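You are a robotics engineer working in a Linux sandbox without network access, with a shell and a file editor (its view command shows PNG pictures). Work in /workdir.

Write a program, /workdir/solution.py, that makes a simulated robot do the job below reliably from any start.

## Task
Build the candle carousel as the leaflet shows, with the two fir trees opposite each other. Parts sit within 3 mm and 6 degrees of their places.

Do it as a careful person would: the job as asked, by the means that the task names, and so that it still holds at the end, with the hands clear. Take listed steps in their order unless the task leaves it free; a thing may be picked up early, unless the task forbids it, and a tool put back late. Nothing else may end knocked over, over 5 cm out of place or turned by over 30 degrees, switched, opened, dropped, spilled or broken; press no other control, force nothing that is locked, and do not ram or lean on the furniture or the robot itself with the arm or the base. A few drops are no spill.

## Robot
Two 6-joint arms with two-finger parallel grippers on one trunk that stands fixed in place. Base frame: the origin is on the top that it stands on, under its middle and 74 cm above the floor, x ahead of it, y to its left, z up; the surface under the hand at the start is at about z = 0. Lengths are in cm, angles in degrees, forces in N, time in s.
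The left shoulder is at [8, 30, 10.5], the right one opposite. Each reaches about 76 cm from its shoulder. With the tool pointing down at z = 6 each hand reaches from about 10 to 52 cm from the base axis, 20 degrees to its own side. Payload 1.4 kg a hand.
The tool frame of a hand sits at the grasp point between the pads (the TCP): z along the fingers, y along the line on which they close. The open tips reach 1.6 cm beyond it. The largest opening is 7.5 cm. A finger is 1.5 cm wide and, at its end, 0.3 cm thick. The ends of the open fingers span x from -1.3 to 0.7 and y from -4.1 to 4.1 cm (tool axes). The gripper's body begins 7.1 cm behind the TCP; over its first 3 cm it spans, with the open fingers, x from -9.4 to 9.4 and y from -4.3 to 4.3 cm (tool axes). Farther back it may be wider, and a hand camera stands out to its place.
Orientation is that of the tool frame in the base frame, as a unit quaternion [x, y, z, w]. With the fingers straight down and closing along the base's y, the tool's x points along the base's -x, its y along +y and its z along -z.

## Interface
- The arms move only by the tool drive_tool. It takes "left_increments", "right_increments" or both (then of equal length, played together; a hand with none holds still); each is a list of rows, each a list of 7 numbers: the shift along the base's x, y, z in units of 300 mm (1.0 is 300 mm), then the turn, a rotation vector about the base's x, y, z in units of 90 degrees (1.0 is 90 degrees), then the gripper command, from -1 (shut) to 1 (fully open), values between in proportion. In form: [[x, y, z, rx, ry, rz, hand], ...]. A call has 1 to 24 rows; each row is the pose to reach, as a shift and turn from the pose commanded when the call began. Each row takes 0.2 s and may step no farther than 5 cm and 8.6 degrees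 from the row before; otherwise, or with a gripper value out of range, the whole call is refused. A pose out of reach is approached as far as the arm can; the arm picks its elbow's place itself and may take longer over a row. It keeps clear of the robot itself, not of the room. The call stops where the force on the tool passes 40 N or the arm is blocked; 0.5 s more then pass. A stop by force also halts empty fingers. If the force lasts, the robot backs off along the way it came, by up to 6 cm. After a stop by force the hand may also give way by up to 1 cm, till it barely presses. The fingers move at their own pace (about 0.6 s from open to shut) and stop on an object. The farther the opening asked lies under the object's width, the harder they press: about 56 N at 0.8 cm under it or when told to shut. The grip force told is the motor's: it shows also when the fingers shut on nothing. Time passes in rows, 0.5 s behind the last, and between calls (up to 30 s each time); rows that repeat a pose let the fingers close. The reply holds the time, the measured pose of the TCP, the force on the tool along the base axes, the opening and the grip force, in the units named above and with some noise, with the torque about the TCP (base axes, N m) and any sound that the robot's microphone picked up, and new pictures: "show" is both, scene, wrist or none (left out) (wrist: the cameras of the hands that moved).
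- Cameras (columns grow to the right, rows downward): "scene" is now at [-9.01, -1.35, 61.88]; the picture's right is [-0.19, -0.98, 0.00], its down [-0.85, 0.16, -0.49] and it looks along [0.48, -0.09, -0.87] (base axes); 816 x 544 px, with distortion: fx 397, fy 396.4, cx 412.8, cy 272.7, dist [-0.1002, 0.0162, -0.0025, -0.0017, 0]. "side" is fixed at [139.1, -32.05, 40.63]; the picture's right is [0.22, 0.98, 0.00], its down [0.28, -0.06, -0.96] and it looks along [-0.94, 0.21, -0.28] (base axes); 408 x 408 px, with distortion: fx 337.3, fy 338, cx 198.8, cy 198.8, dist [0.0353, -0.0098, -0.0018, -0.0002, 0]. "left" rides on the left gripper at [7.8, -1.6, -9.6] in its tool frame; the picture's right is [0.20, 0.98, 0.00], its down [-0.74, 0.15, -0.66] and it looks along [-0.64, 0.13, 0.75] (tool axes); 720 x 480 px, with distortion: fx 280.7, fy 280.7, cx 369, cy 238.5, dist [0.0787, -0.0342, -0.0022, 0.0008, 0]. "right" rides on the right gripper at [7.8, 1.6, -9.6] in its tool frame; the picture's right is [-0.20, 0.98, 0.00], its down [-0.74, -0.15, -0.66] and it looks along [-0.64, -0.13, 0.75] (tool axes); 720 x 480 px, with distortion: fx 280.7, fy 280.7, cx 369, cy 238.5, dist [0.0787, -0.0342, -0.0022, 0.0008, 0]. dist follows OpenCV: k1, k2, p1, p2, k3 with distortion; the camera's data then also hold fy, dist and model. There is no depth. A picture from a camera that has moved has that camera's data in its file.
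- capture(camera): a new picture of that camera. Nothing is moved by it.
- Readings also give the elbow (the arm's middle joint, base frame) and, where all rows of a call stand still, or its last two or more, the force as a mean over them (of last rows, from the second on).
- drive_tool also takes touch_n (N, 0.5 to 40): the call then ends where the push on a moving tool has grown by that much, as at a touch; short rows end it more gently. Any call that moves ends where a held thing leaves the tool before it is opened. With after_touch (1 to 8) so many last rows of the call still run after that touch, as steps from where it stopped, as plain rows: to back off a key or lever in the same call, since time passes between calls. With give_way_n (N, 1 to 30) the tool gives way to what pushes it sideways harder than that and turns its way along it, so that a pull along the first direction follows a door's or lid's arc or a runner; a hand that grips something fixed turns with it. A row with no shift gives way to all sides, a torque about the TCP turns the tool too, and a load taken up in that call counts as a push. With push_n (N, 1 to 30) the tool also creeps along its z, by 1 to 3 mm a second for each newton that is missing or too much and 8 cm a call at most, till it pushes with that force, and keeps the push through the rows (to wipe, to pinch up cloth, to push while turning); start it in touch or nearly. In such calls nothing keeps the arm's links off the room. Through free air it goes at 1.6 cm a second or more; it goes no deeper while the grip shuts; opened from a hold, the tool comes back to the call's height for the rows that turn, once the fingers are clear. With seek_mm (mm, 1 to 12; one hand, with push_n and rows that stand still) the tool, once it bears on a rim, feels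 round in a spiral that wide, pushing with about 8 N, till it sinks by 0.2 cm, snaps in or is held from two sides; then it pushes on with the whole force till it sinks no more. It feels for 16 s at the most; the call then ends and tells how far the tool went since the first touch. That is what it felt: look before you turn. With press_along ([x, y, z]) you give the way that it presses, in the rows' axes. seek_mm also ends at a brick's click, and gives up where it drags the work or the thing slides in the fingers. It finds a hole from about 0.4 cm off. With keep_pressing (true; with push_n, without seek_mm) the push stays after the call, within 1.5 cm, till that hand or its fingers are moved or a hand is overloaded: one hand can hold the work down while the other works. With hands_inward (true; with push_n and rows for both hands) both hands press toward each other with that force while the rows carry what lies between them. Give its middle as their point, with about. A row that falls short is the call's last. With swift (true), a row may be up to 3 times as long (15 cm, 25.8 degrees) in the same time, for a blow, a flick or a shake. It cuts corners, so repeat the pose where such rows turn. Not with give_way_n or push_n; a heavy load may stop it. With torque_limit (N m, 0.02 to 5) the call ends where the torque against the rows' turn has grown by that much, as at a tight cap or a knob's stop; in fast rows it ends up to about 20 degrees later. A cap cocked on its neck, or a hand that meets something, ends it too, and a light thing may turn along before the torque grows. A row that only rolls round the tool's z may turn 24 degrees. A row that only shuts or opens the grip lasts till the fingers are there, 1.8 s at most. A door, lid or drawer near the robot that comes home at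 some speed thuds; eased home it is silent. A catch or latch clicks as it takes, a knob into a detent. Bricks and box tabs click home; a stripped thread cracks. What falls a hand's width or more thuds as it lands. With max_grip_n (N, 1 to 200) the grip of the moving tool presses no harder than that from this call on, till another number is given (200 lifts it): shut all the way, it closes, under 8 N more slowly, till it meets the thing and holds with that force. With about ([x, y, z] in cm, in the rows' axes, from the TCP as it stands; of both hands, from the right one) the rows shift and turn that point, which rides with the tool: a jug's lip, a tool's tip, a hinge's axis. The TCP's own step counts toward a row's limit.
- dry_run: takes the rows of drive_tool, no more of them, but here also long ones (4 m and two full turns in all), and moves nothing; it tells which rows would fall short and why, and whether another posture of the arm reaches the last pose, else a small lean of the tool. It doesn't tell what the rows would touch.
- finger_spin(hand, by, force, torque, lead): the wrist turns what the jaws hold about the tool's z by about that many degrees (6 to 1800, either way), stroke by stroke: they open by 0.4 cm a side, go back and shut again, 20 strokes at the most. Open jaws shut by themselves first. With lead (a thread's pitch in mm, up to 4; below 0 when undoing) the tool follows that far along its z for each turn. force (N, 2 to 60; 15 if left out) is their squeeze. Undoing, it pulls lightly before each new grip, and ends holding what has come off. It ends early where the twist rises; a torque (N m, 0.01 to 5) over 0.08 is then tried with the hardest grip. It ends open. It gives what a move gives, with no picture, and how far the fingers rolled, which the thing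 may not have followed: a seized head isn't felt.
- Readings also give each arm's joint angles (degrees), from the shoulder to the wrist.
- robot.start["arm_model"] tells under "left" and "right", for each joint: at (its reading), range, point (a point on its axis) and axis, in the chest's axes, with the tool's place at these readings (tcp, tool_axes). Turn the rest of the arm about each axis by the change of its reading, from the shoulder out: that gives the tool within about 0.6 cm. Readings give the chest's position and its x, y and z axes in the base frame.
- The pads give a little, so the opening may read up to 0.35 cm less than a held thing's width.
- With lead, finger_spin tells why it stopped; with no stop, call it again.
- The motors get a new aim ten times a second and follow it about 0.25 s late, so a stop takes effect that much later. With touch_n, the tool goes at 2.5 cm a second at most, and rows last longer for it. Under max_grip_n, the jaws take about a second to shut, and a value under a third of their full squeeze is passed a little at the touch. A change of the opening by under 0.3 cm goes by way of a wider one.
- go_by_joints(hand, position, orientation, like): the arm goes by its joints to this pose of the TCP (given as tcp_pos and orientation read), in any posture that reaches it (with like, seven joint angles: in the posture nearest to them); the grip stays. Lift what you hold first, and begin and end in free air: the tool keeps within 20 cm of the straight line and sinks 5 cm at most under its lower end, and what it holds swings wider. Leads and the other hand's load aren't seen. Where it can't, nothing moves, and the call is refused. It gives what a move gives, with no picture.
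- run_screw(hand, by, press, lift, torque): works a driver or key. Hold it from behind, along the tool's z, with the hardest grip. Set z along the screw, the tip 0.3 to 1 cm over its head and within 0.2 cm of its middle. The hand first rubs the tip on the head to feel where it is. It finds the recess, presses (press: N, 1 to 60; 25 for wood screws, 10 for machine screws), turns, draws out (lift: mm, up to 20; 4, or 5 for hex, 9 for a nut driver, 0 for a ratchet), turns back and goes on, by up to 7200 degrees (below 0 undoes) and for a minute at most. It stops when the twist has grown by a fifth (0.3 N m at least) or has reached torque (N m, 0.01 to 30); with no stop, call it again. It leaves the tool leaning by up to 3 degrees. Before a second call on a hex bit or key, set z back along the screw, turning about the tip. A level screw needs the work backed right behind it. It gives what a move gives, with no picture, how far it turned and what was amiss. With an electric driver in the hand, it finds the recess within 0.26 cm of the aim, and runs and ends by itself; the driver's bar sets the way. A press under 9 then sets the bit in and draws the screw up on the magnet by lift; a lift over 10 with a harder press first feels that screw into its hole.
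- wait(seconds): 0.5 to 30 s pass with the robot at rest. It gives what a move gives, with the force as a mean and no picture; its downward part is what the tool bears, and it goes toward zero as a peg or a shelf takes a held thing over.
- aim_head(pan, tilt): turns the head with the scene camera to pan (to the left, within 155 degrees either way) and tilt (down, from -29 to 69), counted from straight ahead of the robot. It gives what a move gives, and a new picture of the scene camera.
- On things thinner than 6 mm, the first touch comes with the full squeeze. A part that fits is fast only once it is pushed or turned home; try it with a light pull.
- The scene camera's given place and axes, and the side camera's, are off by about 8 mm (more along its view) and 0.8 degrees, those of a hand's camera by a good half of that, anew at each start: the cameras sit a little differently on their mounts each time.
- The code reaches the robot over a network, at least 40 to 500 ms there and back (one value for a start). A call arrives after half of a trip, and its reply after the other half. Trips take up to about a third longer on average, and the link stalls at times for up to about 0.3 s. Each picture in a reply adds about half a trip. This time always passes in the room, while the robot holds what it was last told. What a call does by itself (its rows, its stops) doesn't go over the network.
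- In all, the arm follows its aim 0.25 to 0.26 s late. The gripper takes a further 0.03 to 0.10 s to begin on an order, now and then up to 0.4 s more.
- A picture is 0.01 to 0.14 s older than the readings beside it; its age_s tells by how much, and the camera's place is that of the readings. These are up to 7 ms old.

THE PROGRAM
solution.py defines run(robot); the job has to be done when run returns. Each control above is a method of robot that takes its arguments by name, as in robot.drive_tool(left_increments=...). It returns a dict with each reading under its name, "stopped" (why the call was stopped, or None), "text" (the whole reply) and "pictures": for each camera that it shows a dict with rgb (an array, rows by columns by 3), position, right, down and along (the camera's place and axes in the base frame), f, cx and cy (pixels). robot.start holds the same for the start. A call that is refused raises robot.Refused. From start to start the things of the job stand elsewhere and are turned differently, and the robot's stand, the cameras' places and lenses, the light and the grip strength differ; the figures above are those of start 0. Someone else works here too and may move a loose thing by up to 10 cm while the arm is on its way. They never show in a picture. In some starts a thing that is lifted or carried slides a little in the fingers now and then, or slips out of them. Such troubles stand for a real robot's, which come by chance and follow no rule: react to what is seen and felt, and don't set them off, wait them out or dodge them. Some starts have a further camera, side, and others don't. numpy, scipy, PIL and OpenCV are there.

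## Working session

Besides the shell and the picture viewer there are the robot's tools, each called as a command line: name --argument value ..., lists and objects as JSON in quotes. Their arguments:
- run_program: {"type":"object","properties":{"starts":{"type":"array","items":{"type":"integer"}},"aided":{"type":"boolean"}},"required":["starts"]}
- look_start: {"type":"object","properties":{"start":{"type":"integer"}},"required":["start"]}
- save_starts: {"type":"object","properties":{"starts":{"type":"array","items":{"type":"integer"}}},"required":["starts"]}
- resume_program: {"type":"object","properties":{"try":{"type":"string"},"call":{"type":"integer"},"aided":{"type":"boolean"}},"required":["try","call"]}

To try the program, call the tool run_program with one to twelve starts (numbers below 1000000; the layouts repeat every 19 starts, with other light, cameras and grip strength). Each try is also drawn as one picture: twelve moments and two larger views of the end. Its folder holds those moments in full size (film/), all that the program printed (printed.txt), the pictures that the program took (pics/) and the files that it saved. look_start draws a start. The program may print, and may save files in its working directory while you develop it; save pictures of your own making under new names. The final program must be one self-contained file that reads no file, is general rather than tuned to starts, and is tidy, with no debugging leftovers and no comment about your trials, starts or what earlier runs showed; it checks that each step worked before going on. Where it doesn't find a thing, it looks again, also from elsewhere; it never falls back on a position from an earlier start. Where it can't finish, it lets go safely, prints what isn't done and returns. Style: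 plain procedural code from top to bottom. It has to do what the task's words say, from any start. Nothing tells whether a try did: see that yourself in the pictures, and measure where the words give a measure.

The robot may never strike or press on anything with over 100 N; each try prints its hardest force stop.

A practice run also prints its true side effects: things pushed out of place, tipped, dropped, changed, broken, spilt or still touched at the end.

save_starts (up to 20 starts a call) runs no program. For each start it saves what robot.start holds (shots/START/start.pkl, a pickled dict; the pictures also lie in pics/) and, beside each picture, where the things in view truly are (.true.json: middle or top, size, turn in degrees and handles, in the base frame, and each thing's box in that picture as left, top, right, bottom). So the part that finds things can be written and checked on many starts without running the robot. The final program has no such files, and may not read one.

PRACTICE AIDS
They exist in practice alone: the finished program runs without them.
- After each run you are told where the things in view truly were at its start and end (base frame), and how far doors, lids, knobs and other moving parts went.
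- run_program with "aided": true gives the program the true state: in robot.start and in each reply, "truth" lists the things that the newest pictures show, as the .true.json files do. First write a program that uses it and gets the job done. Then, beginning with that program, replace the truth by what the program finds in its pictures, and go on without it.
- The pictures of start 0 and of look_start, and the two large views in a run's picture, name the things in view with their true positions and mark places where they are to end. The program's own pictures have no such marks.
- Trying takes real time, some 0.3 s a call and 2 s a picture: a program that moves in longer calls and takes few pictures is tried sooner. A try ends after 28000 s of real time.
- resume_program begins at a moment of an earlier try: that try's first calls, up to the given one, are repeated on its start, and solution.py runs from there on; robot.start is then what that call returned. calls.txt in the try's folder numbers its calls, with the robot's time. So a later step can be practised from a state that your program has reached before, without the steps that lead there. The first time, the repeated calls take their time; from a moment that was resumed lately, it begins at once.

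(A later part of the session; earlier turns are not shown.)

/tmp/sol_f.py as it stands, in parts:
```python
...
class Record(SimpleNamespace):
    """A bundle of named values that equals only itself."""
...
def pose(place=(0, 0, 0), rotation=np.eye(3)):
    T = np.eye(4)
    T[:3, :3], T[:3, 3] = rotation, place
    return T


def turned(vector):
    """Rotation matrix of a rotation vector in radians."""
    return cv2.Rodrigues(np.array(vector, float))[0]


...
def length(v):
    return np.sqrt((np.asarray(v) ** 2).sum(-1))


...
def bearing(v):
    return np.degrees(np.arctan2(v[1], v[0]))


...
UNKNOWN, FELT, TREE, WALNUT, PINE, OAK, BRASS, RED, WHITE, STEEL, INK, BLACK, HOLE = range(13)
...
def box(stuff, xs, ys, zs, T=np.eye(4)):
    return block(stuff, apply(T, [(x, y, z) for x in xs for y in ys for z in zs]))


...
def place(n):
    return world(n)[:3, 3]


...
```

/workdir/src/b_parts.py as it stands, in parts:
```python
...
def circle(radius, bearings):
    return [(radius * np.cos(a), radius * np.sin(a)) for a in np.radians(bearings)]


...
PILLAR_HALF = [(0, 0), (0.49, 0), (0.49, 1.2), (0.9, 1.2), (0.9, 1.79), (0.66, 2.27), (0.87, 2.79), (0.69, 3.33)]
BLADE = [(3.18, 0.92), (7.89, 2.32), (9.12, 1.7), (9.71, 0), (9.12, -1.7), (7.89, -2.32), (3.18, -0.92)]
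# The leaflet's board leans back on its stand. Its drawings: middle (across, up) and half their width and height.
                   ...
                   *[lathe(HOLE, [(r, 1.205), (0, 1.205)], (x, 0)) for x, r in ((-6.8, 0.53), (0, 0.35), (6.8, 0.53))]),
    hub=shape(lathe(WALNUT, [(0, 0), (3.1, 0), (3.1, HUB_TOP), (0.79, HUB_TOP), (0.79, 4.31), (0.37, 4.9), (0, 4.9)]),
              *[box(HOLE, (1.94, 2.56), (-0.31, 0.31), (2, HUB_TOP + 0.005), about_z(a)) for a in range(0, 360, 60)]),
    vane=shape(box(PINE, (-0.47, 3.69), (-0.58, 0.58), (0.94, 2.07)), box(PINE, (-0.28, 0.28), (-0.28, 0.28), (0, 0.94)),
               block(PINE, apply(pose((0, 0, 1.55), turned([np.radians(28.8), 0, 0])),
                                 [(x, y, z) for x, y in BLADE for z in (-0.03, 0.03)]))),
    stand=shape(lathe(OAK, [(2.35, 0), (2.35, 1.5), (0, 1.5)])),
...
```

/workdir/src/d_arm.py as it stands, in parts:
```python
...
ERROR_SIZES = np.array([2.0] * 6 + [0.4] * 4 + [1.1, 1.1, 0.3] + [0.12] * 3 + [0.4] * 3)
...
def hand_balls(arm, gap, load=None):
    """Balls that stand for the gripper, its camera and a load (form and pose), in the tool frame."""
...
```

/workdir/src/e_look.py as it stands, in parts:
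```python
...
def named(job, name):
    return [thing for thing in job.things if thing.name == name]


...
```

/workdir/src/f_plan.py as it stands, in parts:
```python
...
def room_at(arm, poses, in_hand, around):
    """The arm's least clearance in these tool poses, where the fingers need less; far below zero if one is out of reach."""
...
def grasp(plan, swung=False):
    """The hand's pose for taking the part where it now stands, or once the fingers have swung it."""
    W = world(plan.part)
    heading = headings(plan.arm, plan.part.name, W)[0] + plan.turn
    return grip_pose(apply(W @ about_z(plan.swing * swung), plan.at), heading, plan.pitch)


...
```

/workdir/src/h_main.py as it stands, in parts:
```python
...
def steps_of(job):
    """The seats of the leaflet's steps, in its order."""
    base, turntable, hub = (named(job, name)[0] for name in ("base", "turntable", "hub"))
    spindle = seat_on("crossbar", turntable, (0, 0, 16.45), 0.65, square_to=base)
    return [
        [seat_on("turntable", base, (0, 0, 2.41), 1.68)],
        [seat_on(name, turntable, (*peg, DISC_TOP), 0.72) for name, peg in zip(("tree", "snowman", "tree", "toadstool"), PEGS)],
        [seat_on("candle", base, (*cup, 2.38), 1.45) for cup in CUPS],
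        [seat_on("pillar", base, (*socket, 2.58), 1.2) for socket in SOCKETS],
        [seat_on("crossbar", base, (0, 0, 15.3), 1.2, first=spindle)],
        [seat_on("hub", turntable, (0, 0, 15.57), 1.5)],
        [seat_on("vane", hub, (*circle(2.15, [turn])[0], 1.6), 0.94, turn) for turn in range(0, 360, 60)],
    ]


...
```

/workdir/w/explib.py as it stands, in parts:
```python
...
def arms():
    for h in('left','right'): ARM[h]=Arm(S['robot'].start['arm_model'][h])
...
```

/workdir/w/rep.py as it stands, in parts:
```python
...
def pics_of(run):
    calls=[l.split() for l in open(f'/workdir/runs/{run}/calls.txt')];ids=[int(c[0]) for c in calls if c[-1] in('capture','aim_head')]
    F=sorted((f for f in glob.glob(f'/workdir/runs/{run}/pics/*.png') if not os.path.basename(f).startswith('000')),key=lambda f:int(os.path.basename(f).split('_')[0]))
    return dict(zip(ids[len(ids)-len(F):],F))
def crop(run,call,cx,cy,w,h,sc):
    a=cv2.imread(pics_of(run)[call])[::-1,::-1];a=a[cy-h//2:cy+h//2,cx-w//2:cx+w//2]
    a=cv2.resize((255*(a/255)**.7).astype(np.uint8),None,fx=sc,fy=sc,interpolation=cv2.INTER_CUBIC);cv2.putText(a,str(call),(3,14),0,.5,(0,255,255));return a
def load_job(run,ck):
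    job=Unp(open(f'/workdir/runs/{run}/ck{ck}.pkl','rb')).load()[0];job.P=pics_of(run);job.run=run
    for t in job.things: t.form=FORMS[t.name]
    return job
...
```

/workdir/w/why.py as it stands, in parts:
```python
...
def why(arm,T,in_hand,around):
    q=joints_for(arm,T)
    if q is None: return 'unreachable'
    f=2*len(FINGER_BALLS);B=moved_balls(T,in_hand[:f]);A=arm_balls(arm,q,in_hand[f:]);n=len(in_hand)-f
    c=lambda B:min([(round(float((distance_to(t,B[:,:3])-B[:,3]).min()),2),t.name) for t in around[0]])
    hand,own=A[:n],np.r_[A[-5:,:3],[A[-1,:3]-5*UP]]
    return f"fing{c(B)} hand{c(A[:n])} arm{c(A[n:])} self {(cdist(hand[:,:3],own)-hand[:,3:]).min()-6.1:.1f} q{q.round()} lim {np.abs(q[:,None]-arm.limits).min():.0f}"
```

View /workdir/start0/pics/000_scene.png

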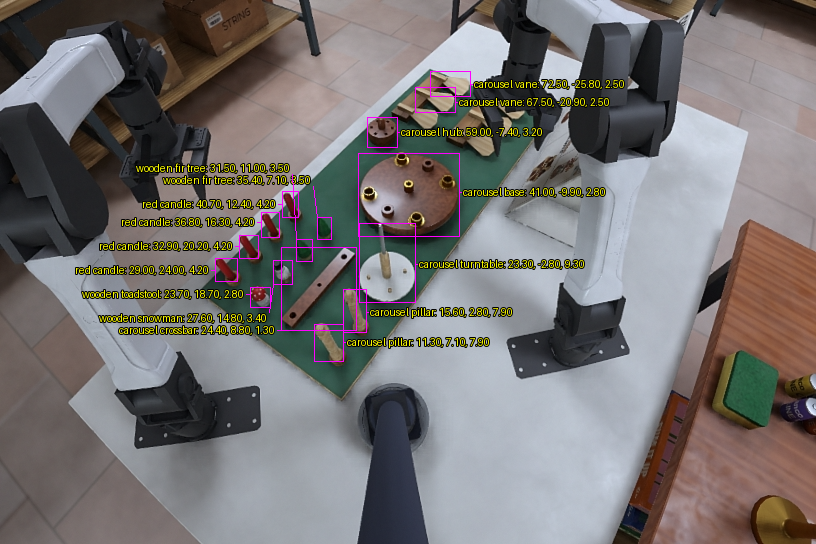

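```bash
cd /workdir; w/lg 021_start3 522 800 | cut -c1-170
```

```text
[522] sits turnt[0. -0. 0.].6 s0.69/52 hub[.11 -.07 -.04]2.0 s0.63/371
[522] SITS hub b0.03 z-.04 a0.2 <[41.0 -9.9 21.1] 121 t0 [18.6 23.5]> t 808.2 real 2124
[527] turn_carrier turnt[-.01 0. .02].1 s0.57/58 hub[-.01 0. .01].4 s0.64/321
[529] shut right 1.47 13.6
[534] look_at turnt[-0. .01 -.01].4 s0.62/70 hub[0. 0. -0.].4 s0.65/323
[534] TURNED hub 28 28 <[41.0 -9.9 21.1] 121 t0 [18.6 23.5]> <[41.0 -9.9 21.1] 149 t0 [18.6 23.5]>
[534] PLAN vane [55.3 -24.1] right pitch 52 turn 0 at 1.0 put 29 room .76 seat [39.1 -12.]
[536] check [((.6) 234 'base') ((.63) 44 'vane')]
[537] look_at vane[.07 -.08 0.]1.6 s0.58/87
[539] look_at vane[-.08 .05 0.]1.1 s0.43/180
[541] take vane[.14 .29 0.]1.5 s0.41/180
[543] take vane[-.01 -.1 0.].7 s0.41/190
[544] shut right 1.11 46.2
[546] look_at_load vane[.28 .01 -.59]1.8 s0.52/202
[549] check [((.61) 234 'base') ((.66) 44 'vane')]
[551] look_at_load hub[-.01 -0. -0.].5 s0.62/217 vane[.11 .08 -.01]1.0 s0.53/312
[553] set_in turnt[0. 0. 0.].2 s0.60/72 hub[-0. -0. -0.]1.6 s0.61/220
[557] line_up hub[-.01 .01 .01]2.7 s0.60/219 vane[.03 .01 -.03].1 s0.51/314
[562] line_up hub[-0. -.01 0.].3 s0.63/230 vane[-.17 -.01 .13].6 s0.52/316
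[567] line_up hub[-.01 .01 .01].6 s0.60/222 vane[-.06 .05 .08].9 s0.50/320
[571] line_up hub[-0. 0. -0.].8 s0.60/232 vane[-.02 .02 .03].3 s0.50/330
[574] line_up hub[-.01 -0. 0.].6 s0.60/230 vane[-.03 0. .03].1 s0.51/330
[575] press b0.06 z1.22 a0.2 > .39 > b0.32 z0.93 a1.2 [.9 1.0 2.2]
[576] press b0.32 z0.93 a1.2 > .39 w > b0.31 z0.90 a1.1 [.6 .5 .4]
[578] insert hub[-.02 -.02 -.01]2.5 s0.60/223 vane[-.01 .04 .02].3 s0.51/331
[584] line_up hub[.01 .02 .01].7 s0.64/227 vane[-.02 .01 .03].2 s0.51/325
[589] line_up hub[0. 0. -0.]1.0 s0.62/232 vane[.01 -.02 -.01].1 s0.53/324
[594] line_up hub[-0. .01 -0.].1 s0.63/228 vane[.01 -.01 -.01].1 s0.54/322
[595] press b0.07 z1.21 a0.6 > .39 > b0.18 z0.74 a0.5 [1.5 1.2 1.3]
[596] press b0.18 z0.74 a0.5 > .39 w > b0.12 z0.56 a0.2 [3.3 1.3 3.1]
[597] press b0.12 z0.56 a0.2 > -.09 > b0.05 z0.02 a0.2 [1.1 .4 2.0]
[598] press b0.05 z0.02 a0.2 > -.5 > b0.33 z-.03 a0.7 [1.3 1.0 3.0]
[600] insert hub[-.02 -.03 .01]1.4 s0.57/218 vane[.18 -.03 -.19].9 s0.56/308
[605] sits hub[.01 0. -0.]2.2 s0.62/256 vane[.2 -.08 .01]2.9 s0.63/329
[605] SITS vane b0.09 z0.04 a3.0 t 901.9 real 2420
[610] turn_carrier turnt[-.01 .03 .02]2.0 s0.58/68 hub[.02 -.01 .01]2.6 s0.63/270
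[613] shut right 1.49 14.6
[618] look_at turnt[.02 -.02 .01]3.5 s0.49/52 hub[-.04 .02 .01]5.1 s0.62/234
[618] TURNED hub -56 -54 <[40.6 -10.3 21.0] 148 t4 [18.4 23.7]> <[40.9 -9.9 21.1] 92 t3 [18.4 23.7]>
[618] PLAN vane [60.2 -29.] right pitch 52 turn 0 at 1.0 put 32 room .76 seat [39. -12.1]
[620] check [((.62) 201 'base') ((.64) 44 'vane')]
[621] look_at vane[.08 -.07 0.]1.7 s0.59/90
[623] look_at vane[-.1 -.01 0.]1.1 s0.41/181
[625] take vane[.1 .26 0.]1.5 s0.43/192
[627] take vane[-.75 -.34 0.]1.7 s0.43/208
[630] take vane[-.07 -.17 0.].4 s0.46/190
[631] shut right 1.09 36.5
[633] look_at_load vane[-.07 -.01 -.13].9 s0.46/182
[636] check [((.65) 146 'base') ((.71) 36 'vane')]
[638] look_at_load hub[-.01 -.01 -.01]9.7 s0.58/196 vane[-.48 .11 .74]1.8 s0.50/292
[643] line_up hub[-.02 .04 .02]4.2 s0.46/154 vane[.02 .04 -0.].4 s0.49/306
[647] line_up hub[-.01 .01 0.].5 s0.42/156 vane[0. .04 -.03].3 s0.50/300
[648] press b0.03 z1.25 a0.8 > .39 > b0.21 z0.91 a1.2 [1.8 .8 2.2]
[649] press b0.21 z0.91 a1.2 > .39 w > b0.30 z0.91 a1.2 [.4 -.1 .6]
[651] insert hub[0. -.01 -.02]1.1 s0.44/149 vane[-.01 .01 .01].2 s0.52/305
[656] line_up hub[-0. -0. .02].9 s0.44/164 vane[-.01 -.06 -0.].6 s0.53/302
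[661] line_up hub[-0. -0. 0.].2 s0.44/159 vane[.03 .04 -.01].4 s0.52/303
[662] press b0.05 z1.23 a0.6 > .39 > b0.21 z0.94 a1.2 [1.7 1.6 2.5]
[663] press b0.21 z0.94 a1.2 > .39 w > b0.15 z0.92 a1.2 [2.8 .7 2.6]
[665] insert hub[.01 -.01 -.02].7 s0.46/148 vane[.04 .02 -.05].2 s0.50/300
[671] line_up hub[-.01 -.01 .02]1.4 s0.45/172 vane[-.06 -.04 .08].5 s0.52/301
[676] line_up hub[0. -.01 -0.].1 s0.45/168 vane[0. .01 .02].2 s0.51/297
[677] press b0.07 z1.33 a0.2 > .39 > b0.24 z0.95 a1.0 [2.0 .2 1.9]
[678] press b0.24 z0.95 a1.0 > .39 w > b0.32 z0.94 a1.1 [.1 -1.3 2.2]
[680] insert hub[-0. 0. -.02]1.2 s0.46/148 vane[-0. .04 -.03].7 s0.52/304
[686] line_up hub[-0. 0. .02]1.6 s0.47/166 vane[-.02 -.04 -.02].4 s0.51/297
[691] line_up hub[-.01 0. .02].3 s0.42/158 vane[.03 -.02 .01].2 s0.52/300
[692] press b0.05 z1.24 a0.4 > .39 > b0.30 z0.91 a0.8 [1.4 -.3 2.2]
[693] press b0.30 z0.91 a0.8 > .39 w > b0.27 z0.92 a1.0 [1.8 .3 2.6]
[695] insert hub[0. 0. -.02].8 s0.44/155 vane[-.01 -.02 .01].1 s0.53/303
[701] line_up hub[.01 -.02 .01]1.1 s0.46/164 vane[.01 .01 .02].5 s0.52/299
[706] line_up hub[-0. -0. .01].2 s0.45/159 vane[-0. .01 0.].2 s0.53/300
[707] press b0.09 z1.22 a0.4 > .39 > b0.16 z0.89 a1.1 [1.7 .0 1.8]
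[708] press b0.16 z0.89 a1.1 > .39 w > b0.34 z0.90 a1.0 [3.7 1.9 3.0]
[710] insert hub[0. -.01 -.03].6 s0.47/152 vane[-.01 0. -.01].5 s0.54/304
[716] line_up hub[-.01 .01 .02].9 s0.43/163 vane[.01 -.01 .01].4 s0.51/302
[721] line_up hub[0. -.01 .01].8 s0.45/156 vane[.02 .03 -.02].1 s0.52/299
[722] press b0.07 z1.09 a0.7 > .39 > b0.16 z0.91 a0.9 [3.6 1.4 4.7]
[723] press b0.16 z0.91 a0.9 > .39 w > b0.19 z0.91 a1.0 [2.6 -.6 1.9]
[725] insert hub[-0. 0. -.02].2 s0.44/151 vane[-.03 .02 -0.].5 s0.53/302
[729] line_up hub[-0. -.01 .02].5 s0.41/157 vane[.01 -.03 .03].6 s0.52/301
[734] line_up hub[0. -0. 0.].1 s0.44/156 vane[-.01 .01 -.02].2 s0.52/300
[735] press b0.09 z1.22 a0.2 > .39 > b0.20 z0.84 a0.9 [2.1 2.0 2.5]
[736] press b0.20 z0.84 a0.9 > .39 w > b0.14 z0.54 a0.2 [5.0 1.6 3.7]
[737] press b0.14 z0.54 a0.2 > -.11 > b0.04 z0.03 a0.2 [.6 .8 1.1]
[738] press b0.04 z0.03 a0.2 > -.5 > b0.36 z0.00 a1.2 [2.4 .6 4.6]
[740] insert hub[-.02 0. -.03].9 s0.48/129 vane[-.02 -.01 .03].0 s0.54/296
[745] sits hub[-0. -.01 .03]3.5 s0.47/167 vane[.1 -.26 -.02]3.6 s0.65/320
[745] NOT SITTING vane b0.29 z0.05 a6.0 t 1053.3 real 2921
[745] TROUBLE the vane does not sit right
[745] PLAN vane [38.8 -12.4] right pitch 40 turn 0 at 1.0 put 35 room .69 seat [39.1 -12.3]
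[747] check [((.65) 24 'vane') ((.65) 145 'base')]
[748] look_at hub[.01 -.02 -.01]1.3 s0.60/106 vane[.05 -.05 .13]1.7 s0.71/136
[750] look_at hub[.01 -.02 .01]1.8 s0.61/110 vane[-.1 -.13 .06]1.5 s0.68/195
[752] take hub[.01 -.01 -.02].5 s0.58/88 vane[.12 .14 -.12]1.5 s0.54/293
[755] take hub[.02 0. -.01].9 s0.58/88 vane[.02 .03 -.02].4 s0.56/304
[756] shut right 1.11 43.6
[758] look_at_load vane[-.05 .1 .01]1.8 s0.56/273
[761] check [((.63) 144 'base') ((.7) 36 'vane')]
[763] look_at_load hub[0. .03 -0.]1.2 s0.54/125 vane[-0. -.01 -0.].2 s0.58/397
[766] line_up hub[.01 0. -0.].8 s0.56/146 vane[-.05 0. -.05].5 s0.53/395
[767] press b0.07 z1.16 a1.1 > .39 > b0.02 z0.18 a0.2 [-2.8 -.8 -2.3]
[768] press b0.02 z0.18 a0.2 > -.47 > b0.28 z0.06 a1.2 [6.0 2.5 6.7]
[770] insert hub[0. .03 -.01]2.1 s0.50/149 vane[.04 -0. .04].4 s0.56/379
[775] sits hub[0. -.03 .01]2.5 s0.58/197 vane[.03 -.16 .24]2.4 s0.67/296
[775] SITS vane b0.14 z0.10 a5.3 t 1089.6 real 3034
[780] turn_carrier turnt[.01 .02 -.03]1.6 s0.63/46 hub[.02 -0. -.02]2.0 s0.57/229
[784] shut right 1.49 14.1
[789] look_at turnt[-.01 -.03 .01].6 s0.53/44 hub[-0. .06 .02]2.9 s0.62/198
[789] TURNED hub -64 -64 <[40.4 -10.1 21.0] 94 t5 [18.3 23.8]> <[40.9 -9.8 21.1] 30 t3 [18.5 23.7]>
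[789] PLAN vane [65.1 -34.] right pitch 52 turn -24 at 1.5 put 32 room .7 seat [39.1 -12.2]
[791] check [((.59) 232 'base') ((.68) 44 'vane')]
[792] look_at vane[.08 -.1 0.]2.0 s0.52/98
[794] look_at vane[-.15 -.08 0.].1 s0.51/236
[796] take vane[-.08 .11 0.].3 s0.54/274
[799] shut right 1.08 39.1
```

```bash
cd /workdir; w/lg 021_start3 795 830 1 | cut -c1-200; sed -n 795,812p runs/021_start3/calls.txt; cat w/why.py; cat w/dev2.py; cat w/util.py
```

```text
[796] look take right found 318 of 576 moved [-.11 .06 .03 -.26 .17 -.32] rest [-.14 .02 .16 .15 .15 -.49]
[796] take vane[-.08 .11 0.].3 s0.54/274
[799] shut right 1.08 39.1
[801] look look_at_load right found 311 of 554 moved [.22 .01 -.15 -.07 .07 .06] rest [.08 .02 .02 .08 .22 -.42]
[801] look_at_load vane[.09 .11 -.3]2.5 s0.50/180
[802] STOPPED drive_tool stopped in row 19 (right hand): the force on the tool passed its limit at 40 N (the readings are from after the stop); the commanded pose is now the measured one ['s
[802] TROUBLE the right arm was stopped: stopped in row 19 (right hand): the force on the tool passed its limit at 40 N (the readings are from after the stop); the commanded pose is now the 
[805] check [((.01) 30 'vane') ((.06) 40 'vane')]
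[805] FIND AGAIN base ['scene'] True [40.9 -11. .7] [34.6 -.6 .7] <[34.7 .5 2.8] 134 t0 [.7 4.8]>
[805] FIND AGAIN vane ['scene'] True [70.6 -19. 1.1] [63.9 -8.4 .7]
[805] FIND AGAIN vane ['scene'] True [75.4 -24. 1.1] [70.6 -15.2 .7]
[807] check [((.16) 41 'vane') ((.4) 35 'vane')]
[807] FIND AGAIN vane ['scene'] True [65.7 -14. 1.1] [54.5 -19.2 .7]
[809] check [((.3) 50 'vane') ((.38) 36 'vane')]
[811] look look_at_load left found 160 of 672 moved [0. 0. 0. 0. 0. 0.] rest [-.03 -.03 .18 -.09 -.01 -.15]
[811] look look_at_load right found 142 of 472 moved [-.05 -.15 .17 1.23 -.44 -.67] rest [.02 -.13 .17 1.3 -.24 -1.04]
[811] look_at_load vane[-.45 .06 .44]7.2 s0.57/256
[816] look line_up left found 164 of 684 moved [0. 0. 0. 0. 0. 0.] rest [-.03 -.03 .18 -.09 -.01 -.15]
[816] look line_up right found 138 of 512 moved [0. 0. 0. 0. 0. 0.] rest [.02 -.13 .17 1.3 -.24 -1.04]
[816] line_up vane[-.01 -.04 0.].4 s0.55/256
[821] look line_up left found 167 of 690 moved [0. 0. 0. 0. 0. 0.] rest [-.03 -.03 .18 -.09 -.01 -.15]
[821] look line_up right found 133 of 511 moved [0. 0. 0. 0. 0. 0.] rest [.02 -.13 .17 1.3 -.24 -1.04]
[821] line_up vane[-.01 -.01 -0.].1 s0.55/254
[826] look line_up left found 162 of 674 moved [0. 0. 0. 0. 0. 0.] rest [-.03 -.03 .18 -.09 -.01 -.15]
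[826] look line_up right found 139 of 513 moved [0. 0. 0. 0. 0. 0.] rest [.02 -.13 .17 1.3 -.24 -1.04]
[826] line_up vane[.01 0. -0.].0 s0.56/254
795 1133.5 s drive_tool
796 1133.5 s capture
797 1134.7 s drive_tool
798 1135.5 s drive_tool
799 1137.2 s drive_tool
800 1138.4 s drive_tool
801 1138.5 s capture
802 1144.3 s drive_tool
803 1145.4 s drive_tool
804 1149.2 s drive_tool
805 1151.0 s capture
806 1161.3 s drive_tool
807 1163.2 s capture
808 1166.1 s drive_tool
809 1167.9 s capture
810 1168.1 s capture
811 1168.2 s capture
812 1171.0 s drive_tool
class Unp(pickle.Unpickler):
    def find_class(s,m,n): return Record if n=='SimpleNamespace' else super().find_class(m,n)
def why(arm,T,in_hand,around):
    q=joints_for(arm,T)
    if q is None: return 'unreachable'
    f=2*len(FINGER_BALLS);B=moved_balls(T,in_hand[:f]);A=arm_balls(arm,q,in_hand[f:]);n=len(in_hand)-f
    c=lambda B:min([(round(float((distance_to(t,B[:,:3])-B[:,3]).min()),2),t.name) for t in around[0]])
    hand,own=A[:n],np.r_[A[-5:,:3],[A[-1,:3]-5*UP]]
    return f"fing{c(B)} hand{c(A[:n])} arm{c(A[n:])} self {(cdist(hand[:,:3],own)-hand[:,3:]).min()-6.1:.1f} q{q.round()} lim {np.abs(q[:,None]-arm.limits).min():.0f}"
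import json,pickle,glob,os,time,sys
for f in sorted(glob.glob('/workdir/src/*.py')): exec(compile(open(f).read(),f,'exec'))
exec(open('/workdir/w/util.py').read())
import json,pickle,glob,os,time,sys
np.set_printoptions(suppress=True,linewidth=170,precision=2)
def loadpic(path):
    c=json.load(open(path[:-4]+'.json')); c['rgb']=cv2.imread(path)[:,:,::-1].copy(); return c
def draw(view,all_edges,path=None,sc=2,box=None,flip=False):
    a=cv2.resize((255*(np.clip(view.rgb[:,:,::-1],0,255)/255)**.8).astype(np.uint8),None,fx=sc,fy=sc,interpolation=cv2.INTER_CUBIC)
    for e in all_edges:
        if e.view is not view or not len(e.owner): continue
        px=(project(view,edge_points(e))+.5)*sc-.5; f=getattr(e,'found',e.weight)/e.weight
        for p,w in zip(px,f): cv2.circle(a,tuple(np.rint(p*8).astype(int)),6,(0,255,255) if w>.4 else (255,0,255),-1,cv2.LINE_AA,3)
    if box: a=a[box[1]*sc:box[3]*sc,box[0]*sc:box[2]*sc]
    if flip: a=a[::-1,::-1]
    if path: cv2.imwrite(path,a)
    return a
def tile(ims,cols,path):
    H=max(a.shape[0] for a in ims);W=max(a.shape[1] for a in ims)
    o=np.zeros(((len(ims)+cols-1)//cols*H,cols*W,3),np.uint8)
    for i,a in enumerate(ims): o[i//cols*H:i//cols*H+a.shape[0],i%cols*W:i%cols*W+a.shape[1]]=a
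    cv2.imwrite(path,o)
def true_layout():
    N=[];add=lambda n,x,y,z=.7,a=135:N.append(node(n,FORMS[n],None,about_z(a,(x,y,z))))
    add('mat',43.1,-7.75);add('base',41,-9.9);add('turntable',23.3,-2.8);add('stand',23.3,-2.8)
    add('tree',35.4,7.1);add('tree',31.5,11);add('snowman',27.6,14.8);add('toadstool',23.7,18.7)
    for x,y in[(40.7,12.4),(36.8,16.3),(32.9,20.2),(29,24)]: add('candle',x,y);add('candle_ring',x,y)
    for x,y in[(15.6,2.8),(11.3,7.1)]: add('pillar',x,y,.9);add('pillar_ring',x,y)
    add('crossbar',24.4,8.8);add('hub',59.04,-7.4)
    for cx,cy in((70.75,-17.6),(60.52,-27.87)):
        for k in(-1,0,1): add('vane',cx+4.95*k,cy-4.95*k,1.1,-135)
        add('rack',cx,cy,.7,-135)
    return N
def dev_job(robot,start=None):
    start=start or robot.start
    job=Record(robot=robot,things=true_layout(),fixtures=[node('post',shape(lathe(BLACK,[(0,0),(6,0),(6,12),(3,12),(3,70),(0,70)])))],arms=[make_arm(start,s) for s in('left','right')])
    take_reading(job,start);return job
def named(job,n): return [t for t in job.things if t.name==n]
```

```bash
cd /workdir; export OMP_NUM_THREADS=1; cat > w/t1.py <<'E'
exec(open('/workdir/w/rep.py').read())
P=pics_of('021_start3');print([ (c,os.path.basename(f)) for c,f in P.items() if 790<c<812])
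cs=[c for c in P if 791<c<803]
ims=[crop('021_start3',c,340,240,320,240,2) for c in cs]
while len(ims)%2: ims.append(ims[0]*0)
cv2.imwrite('w/a.png',np.vstack([np.hstack(ims[i:i+2]) for i in range(0,len(ims),2)]))
E
python3 w/t1.py
```

```text
[(791, '825_scene.png'), (792, '826_right.png'), (794, '828_right.png'), (796, '830_right.png'), (801, '835_right.png'), (805, '839_scene.png'), (807, '841_scene.png'), (809, '843_scene.png'), (810, '844_left.png'), (811, '845_right.png')]
```

View /workdir/w/a.png

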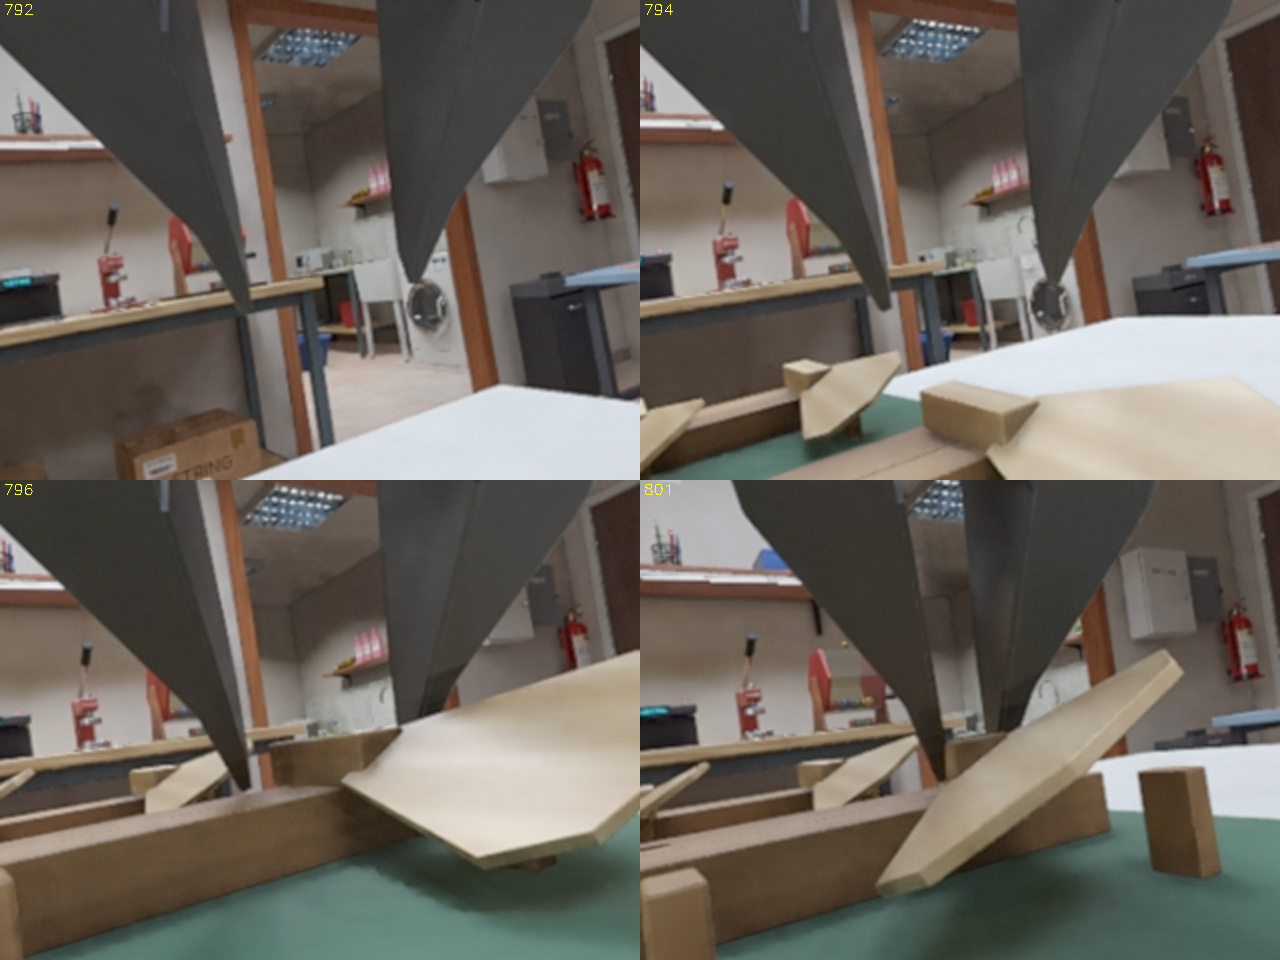

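```bash
cd /workdir; export OMP_NUM_THREADS=1; cat > w/t1.py <<'E'
exec(open('/workdir/w/rep.py').read())
P=pics_of('021_start3')
cs=[621,792,623,810]
ims=[crop('021_start3',c,360,240,720,480,1) for c in cs]
cv2.imwrite('w/a.png',np.vstack([np.hstack(ims[i:i+2]) for i in range(0,len(ims),2)]))
E
python3 w/t1.py
```

```text
(no output)
```

View /workdir/w/a.png

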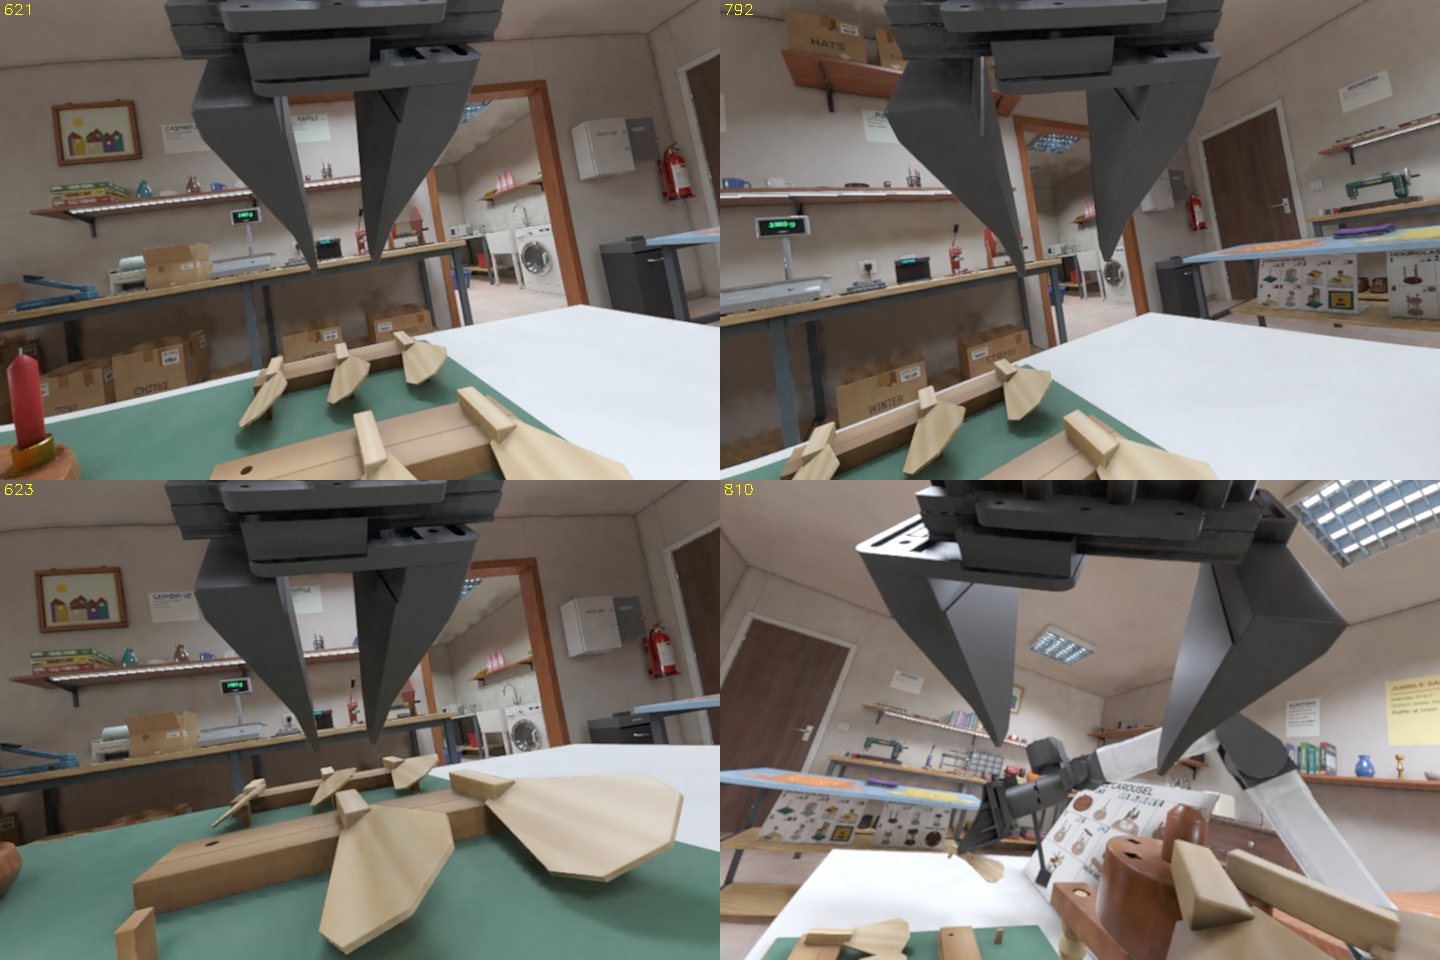

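```bash
cd /workdir; export OMP_NUM_THREADS=1; python3 - <<'E'
import re
s=open('src/b_parts.py').read()
s=s.replace("BLADE = [(3.18, 0.92), (7.89, 2.32), (9.12, 1.7), (9.71, 0), (9.12, -1.7), (7.89, -2.32), (3.18, -0.92)]","BLADE = [(3.18, 0.885), (7.87, 2.305), (9.09, 1.7), (9.695, 0), (9.09, -1.7), (7.87, -2.305), (3.18, -0.885)]")
s=s.replace("(0.79, 4.31), (0.37, 4.9)","(0.79, 4.33), (0.37, 4.9)").replace("box(HOLE, (1.94, 2.56), (-0.31, 0.31), (2,","box(HOLE, (1.95, 2.56), (-0.305, 0.305), (2,")
s=s.replace("box(PINE, (-0.47, 3.69), (-0.58, 0.58), (0.94, 2.07)), box(PINE, (-0.28, 0.28), (-0.28, 0.28), (0, 0.94))","box(PINE, (-0.49, 3.72), (-0.57, 0.57), (0.93, 2.05)), box(PINE, (-0.29, 0.29), (-0.29, 0.29), (0, 0.93))")
s=s.replace("pose((0, 0, 1.55), turned([np.radians(28.8), 0, 0]))","pose((0, 0, 1.47), turned([np.radians(29.6), 0, 0]))").replace("for z in (-0.03, 0.03)","for z in (-0.082, 0.082)")
open('src/b_parts.py','w').write(s)
s=open('src/h_main.py').read()
s=s.replace("circle(2.15, [turn])[0], 1.6), 0.94, turn","circle(2.24, [turn])[0], 1.6), 0.94, turn")
open('src/h_main.py','w').write(s)
E
cat > w/t2.py <<'E'
exec(open('/workdir/w/rep.py').read())
for run,ck in(('021_start3',522),('021_start17',510)):
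    job=load_job(run,ck);arm=job.arms[1];print(run,arm.limits.tolist(),arm.points[0],(arm.errors*ERROR_SIZES).round(1),[(f.T[:2,3],round(bearing(f.T[:,0]))) for f in job.fixtures[1:]])
    V=sorted(named(job,'vane'),key=lambda t:length(place(t)-arm.points[0]))
    for k,v in enumerate(V):
        around=([t for t in job.things+job.fixtures if t not in V[:k+1]],np.array([[0,0,-99.,0]]))
        print(place(v))
        for along in(1,2,2.8):
            row=[]
            for sw in(0,10,20):
                best=(-99,)
                for pitch in(35,40,44,48,52,55,58):
                    p=Record(arm=arm,part=v,pitch=pitch,at=np.array([along,0,1.95]),swing=-sw,turn=-sw)
                    G=grasp(p,True);r=room_at(arm,[G],hand_balls(arm,2.4),around)
                    best=max(best,(round(r,1),pitch,why(arm,G,hand_balls(arm,2.4),around)))
                row.append(best)
            print(' ',along,[b[:2] for b in row],row[1][2])
E
python3 w/t2.py
```

```text
021_start3 [[-148.0, 173.0], [-88.0, 118.0], [2.0, 175.0], [-88.0, 88.0], [2.0, 178.0], [-118.0, 118.0]] [  6.   -30.     6.42] [-0.1 -0.3  0.4 -0.3  2.3 -2.1  0.1 -0.1  0.5  0.7 -0.2 -0.2  0.1  0.2  0.1 -0.2 -0.  -0.7 -0.1] [(array([ 51.22, -43.84]), 43)]
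[ 55.34 -24.05   1.12]
  1 [(np.float64(0.8), 55), (np.float64(0.8), 55), (np.float64(0.8), 55)] fing(0.32, 'rack') hand(0.78, 'mat') arm(5.29, 'leaflet') self 22.4 q[ -1.  23. 112.  -4.  60. -20.] lim 58
  2 [(np.float64(0.8), 52), (np.float64(0.8), 55), (np.float64(0.8), 55)] fing(0.32, 'rack') hand(0.78, 'mat') arm(5.3, 'leaflet') self 21.9 q[ -2.  21. 114.  -4.  59. -21.] lim 57
  2.8 [(np.float64(0.7), 48), (np.float64(0.7), 48), (np.float64(0.8), 55)] fing(0.28, 'rack') hand(1.13, 'leaflet') arm(5.65, 'leaflet') self 22.4 q[ -1.  22. 108.   8.  63. -23.] lim 61
[ 60.21 -29.04   1.12]
  1 [(np.float64(0.8), 55), (np.float64(0.8), 55), (np.float64(0.8), 55)] fing(0.32, 'rack') hand(0.78, 'mat') arm(2.65, 'leaflet') self 25.5 q[ -7.  33.  95.   5.  55. -25.] lim 53
  2 [(np.float64(0.8), 52), (np.float64(0.8), 55), (np.float64(0.8), 55)] fing(0.32, 'rack') hand(0.78, 'mat') arm(2.6, 'leaflet') self 25.0 q[ -8.  31.  98.   5.  55. -26.] lim 53
  2.8 [(np.float64(0.7), 48), (np.float64(0.7), 52), (np.float64(0.8), 55)] fing(0.3, 'rack') hand(0.67, 'leaflet') arm(2.75, 'leaflet') self 25.0 q[ -8.  31.  96.  10.  56. -27.] lim 54
[ 65.1  -34.04   1.12]
  1 [(np.float64(-0.5), 55), (np.float64(0.4), 48), (np.float64(0.8), 55)] fing(0.28, 'rack') hand(2.49, 'mat') arm(0.36, 'leaflet') self 29.4 q[-11.  49.  62.  30.  57. -32.] lim 55
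  2 [(np.float64(-0.6), 52), (np.float64(0.4), 44), (np.float64(0.8), 55)] fing(0.27, 'rack') hand(2.66, 'leaflet') arm(0.35, 'leaflet') self 29.4 q[-11.  50.  58.  37.  59. -33.] lim 51
  2.8 [(np.float64(-0.7), 48), (np.float64(0.2), 44), (np.float64(0.8), 55)] fing(0.27, 'rack') hand(1.97, 'leaflet') arm(0.22, 'leaflet') self 29.0 q[-11.  49.  61.  36.  59. -34.] lim 52
[ 65.66 -13.96   1.12]
  1 [(np.float64(0.7), 48), (np.float64(0.8), 55), (np.float64(0.8), 55)] fing(0.32, 'rack') hand(0.78, 'mat') arm(1.88, 'crossbar') self 28.8 q[ 11.  45.  76.   6.  69. -12.] lim 67
  2 [(np.float64(0.7), 48), (np.float64(0.8), 55), (np.float64(0.8), 55)] fing(0.32, 'rack') hand(0.78, 'mat') arm(1.67, 'crossbar') self 28.3 q[ 10.  43.  80.   5.  69. -12.] lim 67
  2.8 [(np.float64(0.7), 48), (np.float64(0.8), 55), (np.float64(0.8), 55)] fing(0.32, 'rack') hand(0.78, 'mat') arm(1.49, 'crossbar') self 27.8 q[ 10.  41.  83.   4.  68. -12.] lim 66
[ 70.55 -18.96   1.12]
  1 [(np.float64(0.1), 52), (np.float64(0.7), 48), (np.float64(0.7), 48)] fing(0.28, 'rack') hand(1.11, 'rack') arm(2.21, 'leaflet') self 32.0 q[  6.  66.  32.  38.  67. -18.] lim 30
  2 [(np.float64(0.1), 52), (np.float64(0.7), 48), (np.float64(0.7), 48)] fing(0.28, 'rack') hand(1.12, 'rack') arm(2.6, 'leaflet') self 31.6 q[  5.  61.  41.  34.  67. -18.] lim 39
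  2.8 [(np.float64(0.7), 48), (np.float64(0.7), 48), (np.float64(0.7), 48)] fing(0.28, 'rack') hand(1.12, 'rack') arm(2.86, 'leaflet') self 31.2 q[  5.  58.  47.  31.  67. -19.] lim 45
[ 75.42 -23.96   1.12]
  1 [(-9.0, 58), (-9.0, 58), (np.float64(-1.3), 58)] unreachable
  2 [(-9.0, 58), (np.float64(-1.3), 58), (np.float64(-0.6), 55)] fing(0.34, 'rack') hand(-1.34, 'rack') arm(-0.49, 'leaflet') self 33.1 q[ -1.  72.  26.  30.  59. -19.] lim 24
  2.8 [(-9.0, 58), (np.float64(-1.3), 58), (np.float64(0.1), 52)] fing(0.34, 'rack') hand(-1.33, 'rack') arm(-0.12, 'leaflet') self 32.8 q[ -2.  67.  35.  25.  58. -19.] lim 33
021_start17 [[-148.0, 173.0], [-88.0, 118.0], [2.0, 175.0], [-88.0, 88.0], [2.0, 178.0], [-118.0, 118.0]] [  6.01 -29.99   6.41] [ 0.3 -0.4  0.2 -2.1 -0.4  0.4  0.1  0.   0.6  1.  -0.1  0.3  0.4  0.2  0.1 -0.   0.1 -0.6 -0.1] [(array([ 49.44, -42.64]), 52)]
[ 55.98 -22.2    1.12]
  1 [(np.float64(0.8), 55), (np.float64(0.8), 55), (np.float64(0.8), 55)] fing(0.32, 'rack') hand(0.78, 'mat') arm(7.17, 'leaflet') self 22.8 q[  0.  24. 110.  -2.  63. -22.] lim 61
  2 [(np.float64(0.8), 55), (np.float64(0.8), 55), (np.float64(0.8), 55)] fing(0.32, 'rack') hand(0.78, 'mat') arm(7.56, 'leaflet') self 22.3 q[ -1.  22. 113.  -3.  62. -23.] lim 60
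  2.8 [(np.float64(0.8), 55), (np.float64(0.8), 55), (np.float64(0.8), 55)] fing(0.32, 'rack') hand(0.78, 'mat') arm(7.38, 'leaflet') self 22.0 q[ -1.  21. 114.  -3.  62. -23.] lim 60
[ 60.95 -27.12   1.12]
  1 [(np.float64(0.8), 55), (np.float64(0.8), 55), (np.float64(0.8), 55)] fing(0.32, 'rack') hand(0.78, 'mat') arm(5.05, 'leaflet') self 25.9 q[ -6.  34.  94.   7.  58. -27.] lim 56
  2 [(np.float64(0.8), 55), (np.float64(0.8), 55), (np.float64(0.8), 55)] fing(0.32, 'rack') hand(0.78, 'mat') arm(5.35, 'leaflet') self 25.4 q[ -7.  32.  96.   6.  57. -28.] lim 55
  2.8 [(np.float64(0.8), 55), (np.float64(0.8), 55), (np.float64(0.8), 55)] fing(0.32, 'rack') hand(0.78, 'mat') arm(5.21, 'leaflet') self 25.1 q[ -8.  31.  98.   6.  57. -28.] lim 55
[ 65.93 -32.05   1.12]
  1 [(np.float64(0.8), 55), (np.float64(0.8), 55), (np.float64(0.8), 55)] fing(0.32, 'rack') hand(0.78, 'mat') arm(3.0, 'leaflet') self 29.2 q[-11.  46.  72.  18.  55. -31.] lim 53
  2 [(np.float64(0.8), 55), (np.float64(0.8), 55), (np.float64(0.8), 55)] fing(0.32, 'rack') hand(0.78, 'mat') arm(2.85, 'leaflet') self 28.8 q[-12.  45.  74.  18.  54. -32.] lim 52
  2.8 [(np.float64(0.8), 55), (np.float64(0.8), 55), (np.float64(0.8), 55)] fing(0.32, 'rack') hand(0.78, 'mat') arm(2.72, 'leaflet') self 28.4 q[-13.  44.  76.  17.  54. -32.] lim 52
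[ 66.13 -11.92   1.12]
  1 [(np.float64(0.7), 48), (np.float64(0.8), 55), (np.float64(0.8), 55)] fing(0.32, 'rack') hand(0.78, 'mat') arm(1.96, 'crossbar') self 29.3 q[ 12.  46.  73.   9.  72. -14.] lim 70
  2 [(np.float64(0.7), 48), (np.float64(0.8), 55), (np.float64(0.8), 55)] fing(0.32, 'rack') hand(0.78, 'mat') arm(1.74, 'crossbar') self 28.8 q[ 11.  44.  77.   7.  71. -15.] lim 69
  2.8 [(np.float64(0.7), 48), (np.float64(0.8), 55), (np.float64(0.8), 55)] fing(0.32, 'rack') hand(0.78, 'mat') arm(1.71, 'crossbar') self 28.4 q[ 11.  42.  80.   6.  71. -15.] lim 69
[ 71.1  -16.83   1.12]
  1 [(np.float64(0.1), 52), (np.float64(0.7), 48), (np.float64(0.7), 48)] fing(0.28, 'rack') hand(1.12, 'rack') arm(3.56, 'leaflet') self 32.1 q[  6.  71.  22.  44.  70. -20.] lim 20
  2 [(np.float64(0.1), 52), (np.float64(0.7), 48), (np.float64(0.7), 48)] fing(0.28, 'rack') hand(1.12, 'rack') arm(3.98, 'leaflet') self 32.0 q[  6.  64.  36.  37.  69. -21.] lim 34
  2.8 [(np.float64(0.1), 52), (np.float64(0.7), 48), (np.float64(0.7), 48)] fing(0.28, 'rack') hand(1.12, 'rack') arm(4.08, 'leaflet') self 31.6 q[  6.  60.  42.  34.  69. -21.] lim 40
[ 76.07 -21.74   1.12]
  1 [(-9.0, 58), (-9.0, 58), (np.float64(-1.3), 58)] unreachable
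  2 [(-9.0, 58), (-9.0, 58), (np.float64(-0.6), 55)] unreachable
  2.8 [(-9.0, 58), (np.float64(-1.3), 58), (np.float64(-0.6), 55)] fing(0.34, 'rack') hand(-1.34, 'rack') arm(1.8, 'leaflet') self 33.2 q[ -1.  71.  28.  30.  61. -21.] lim 26
```

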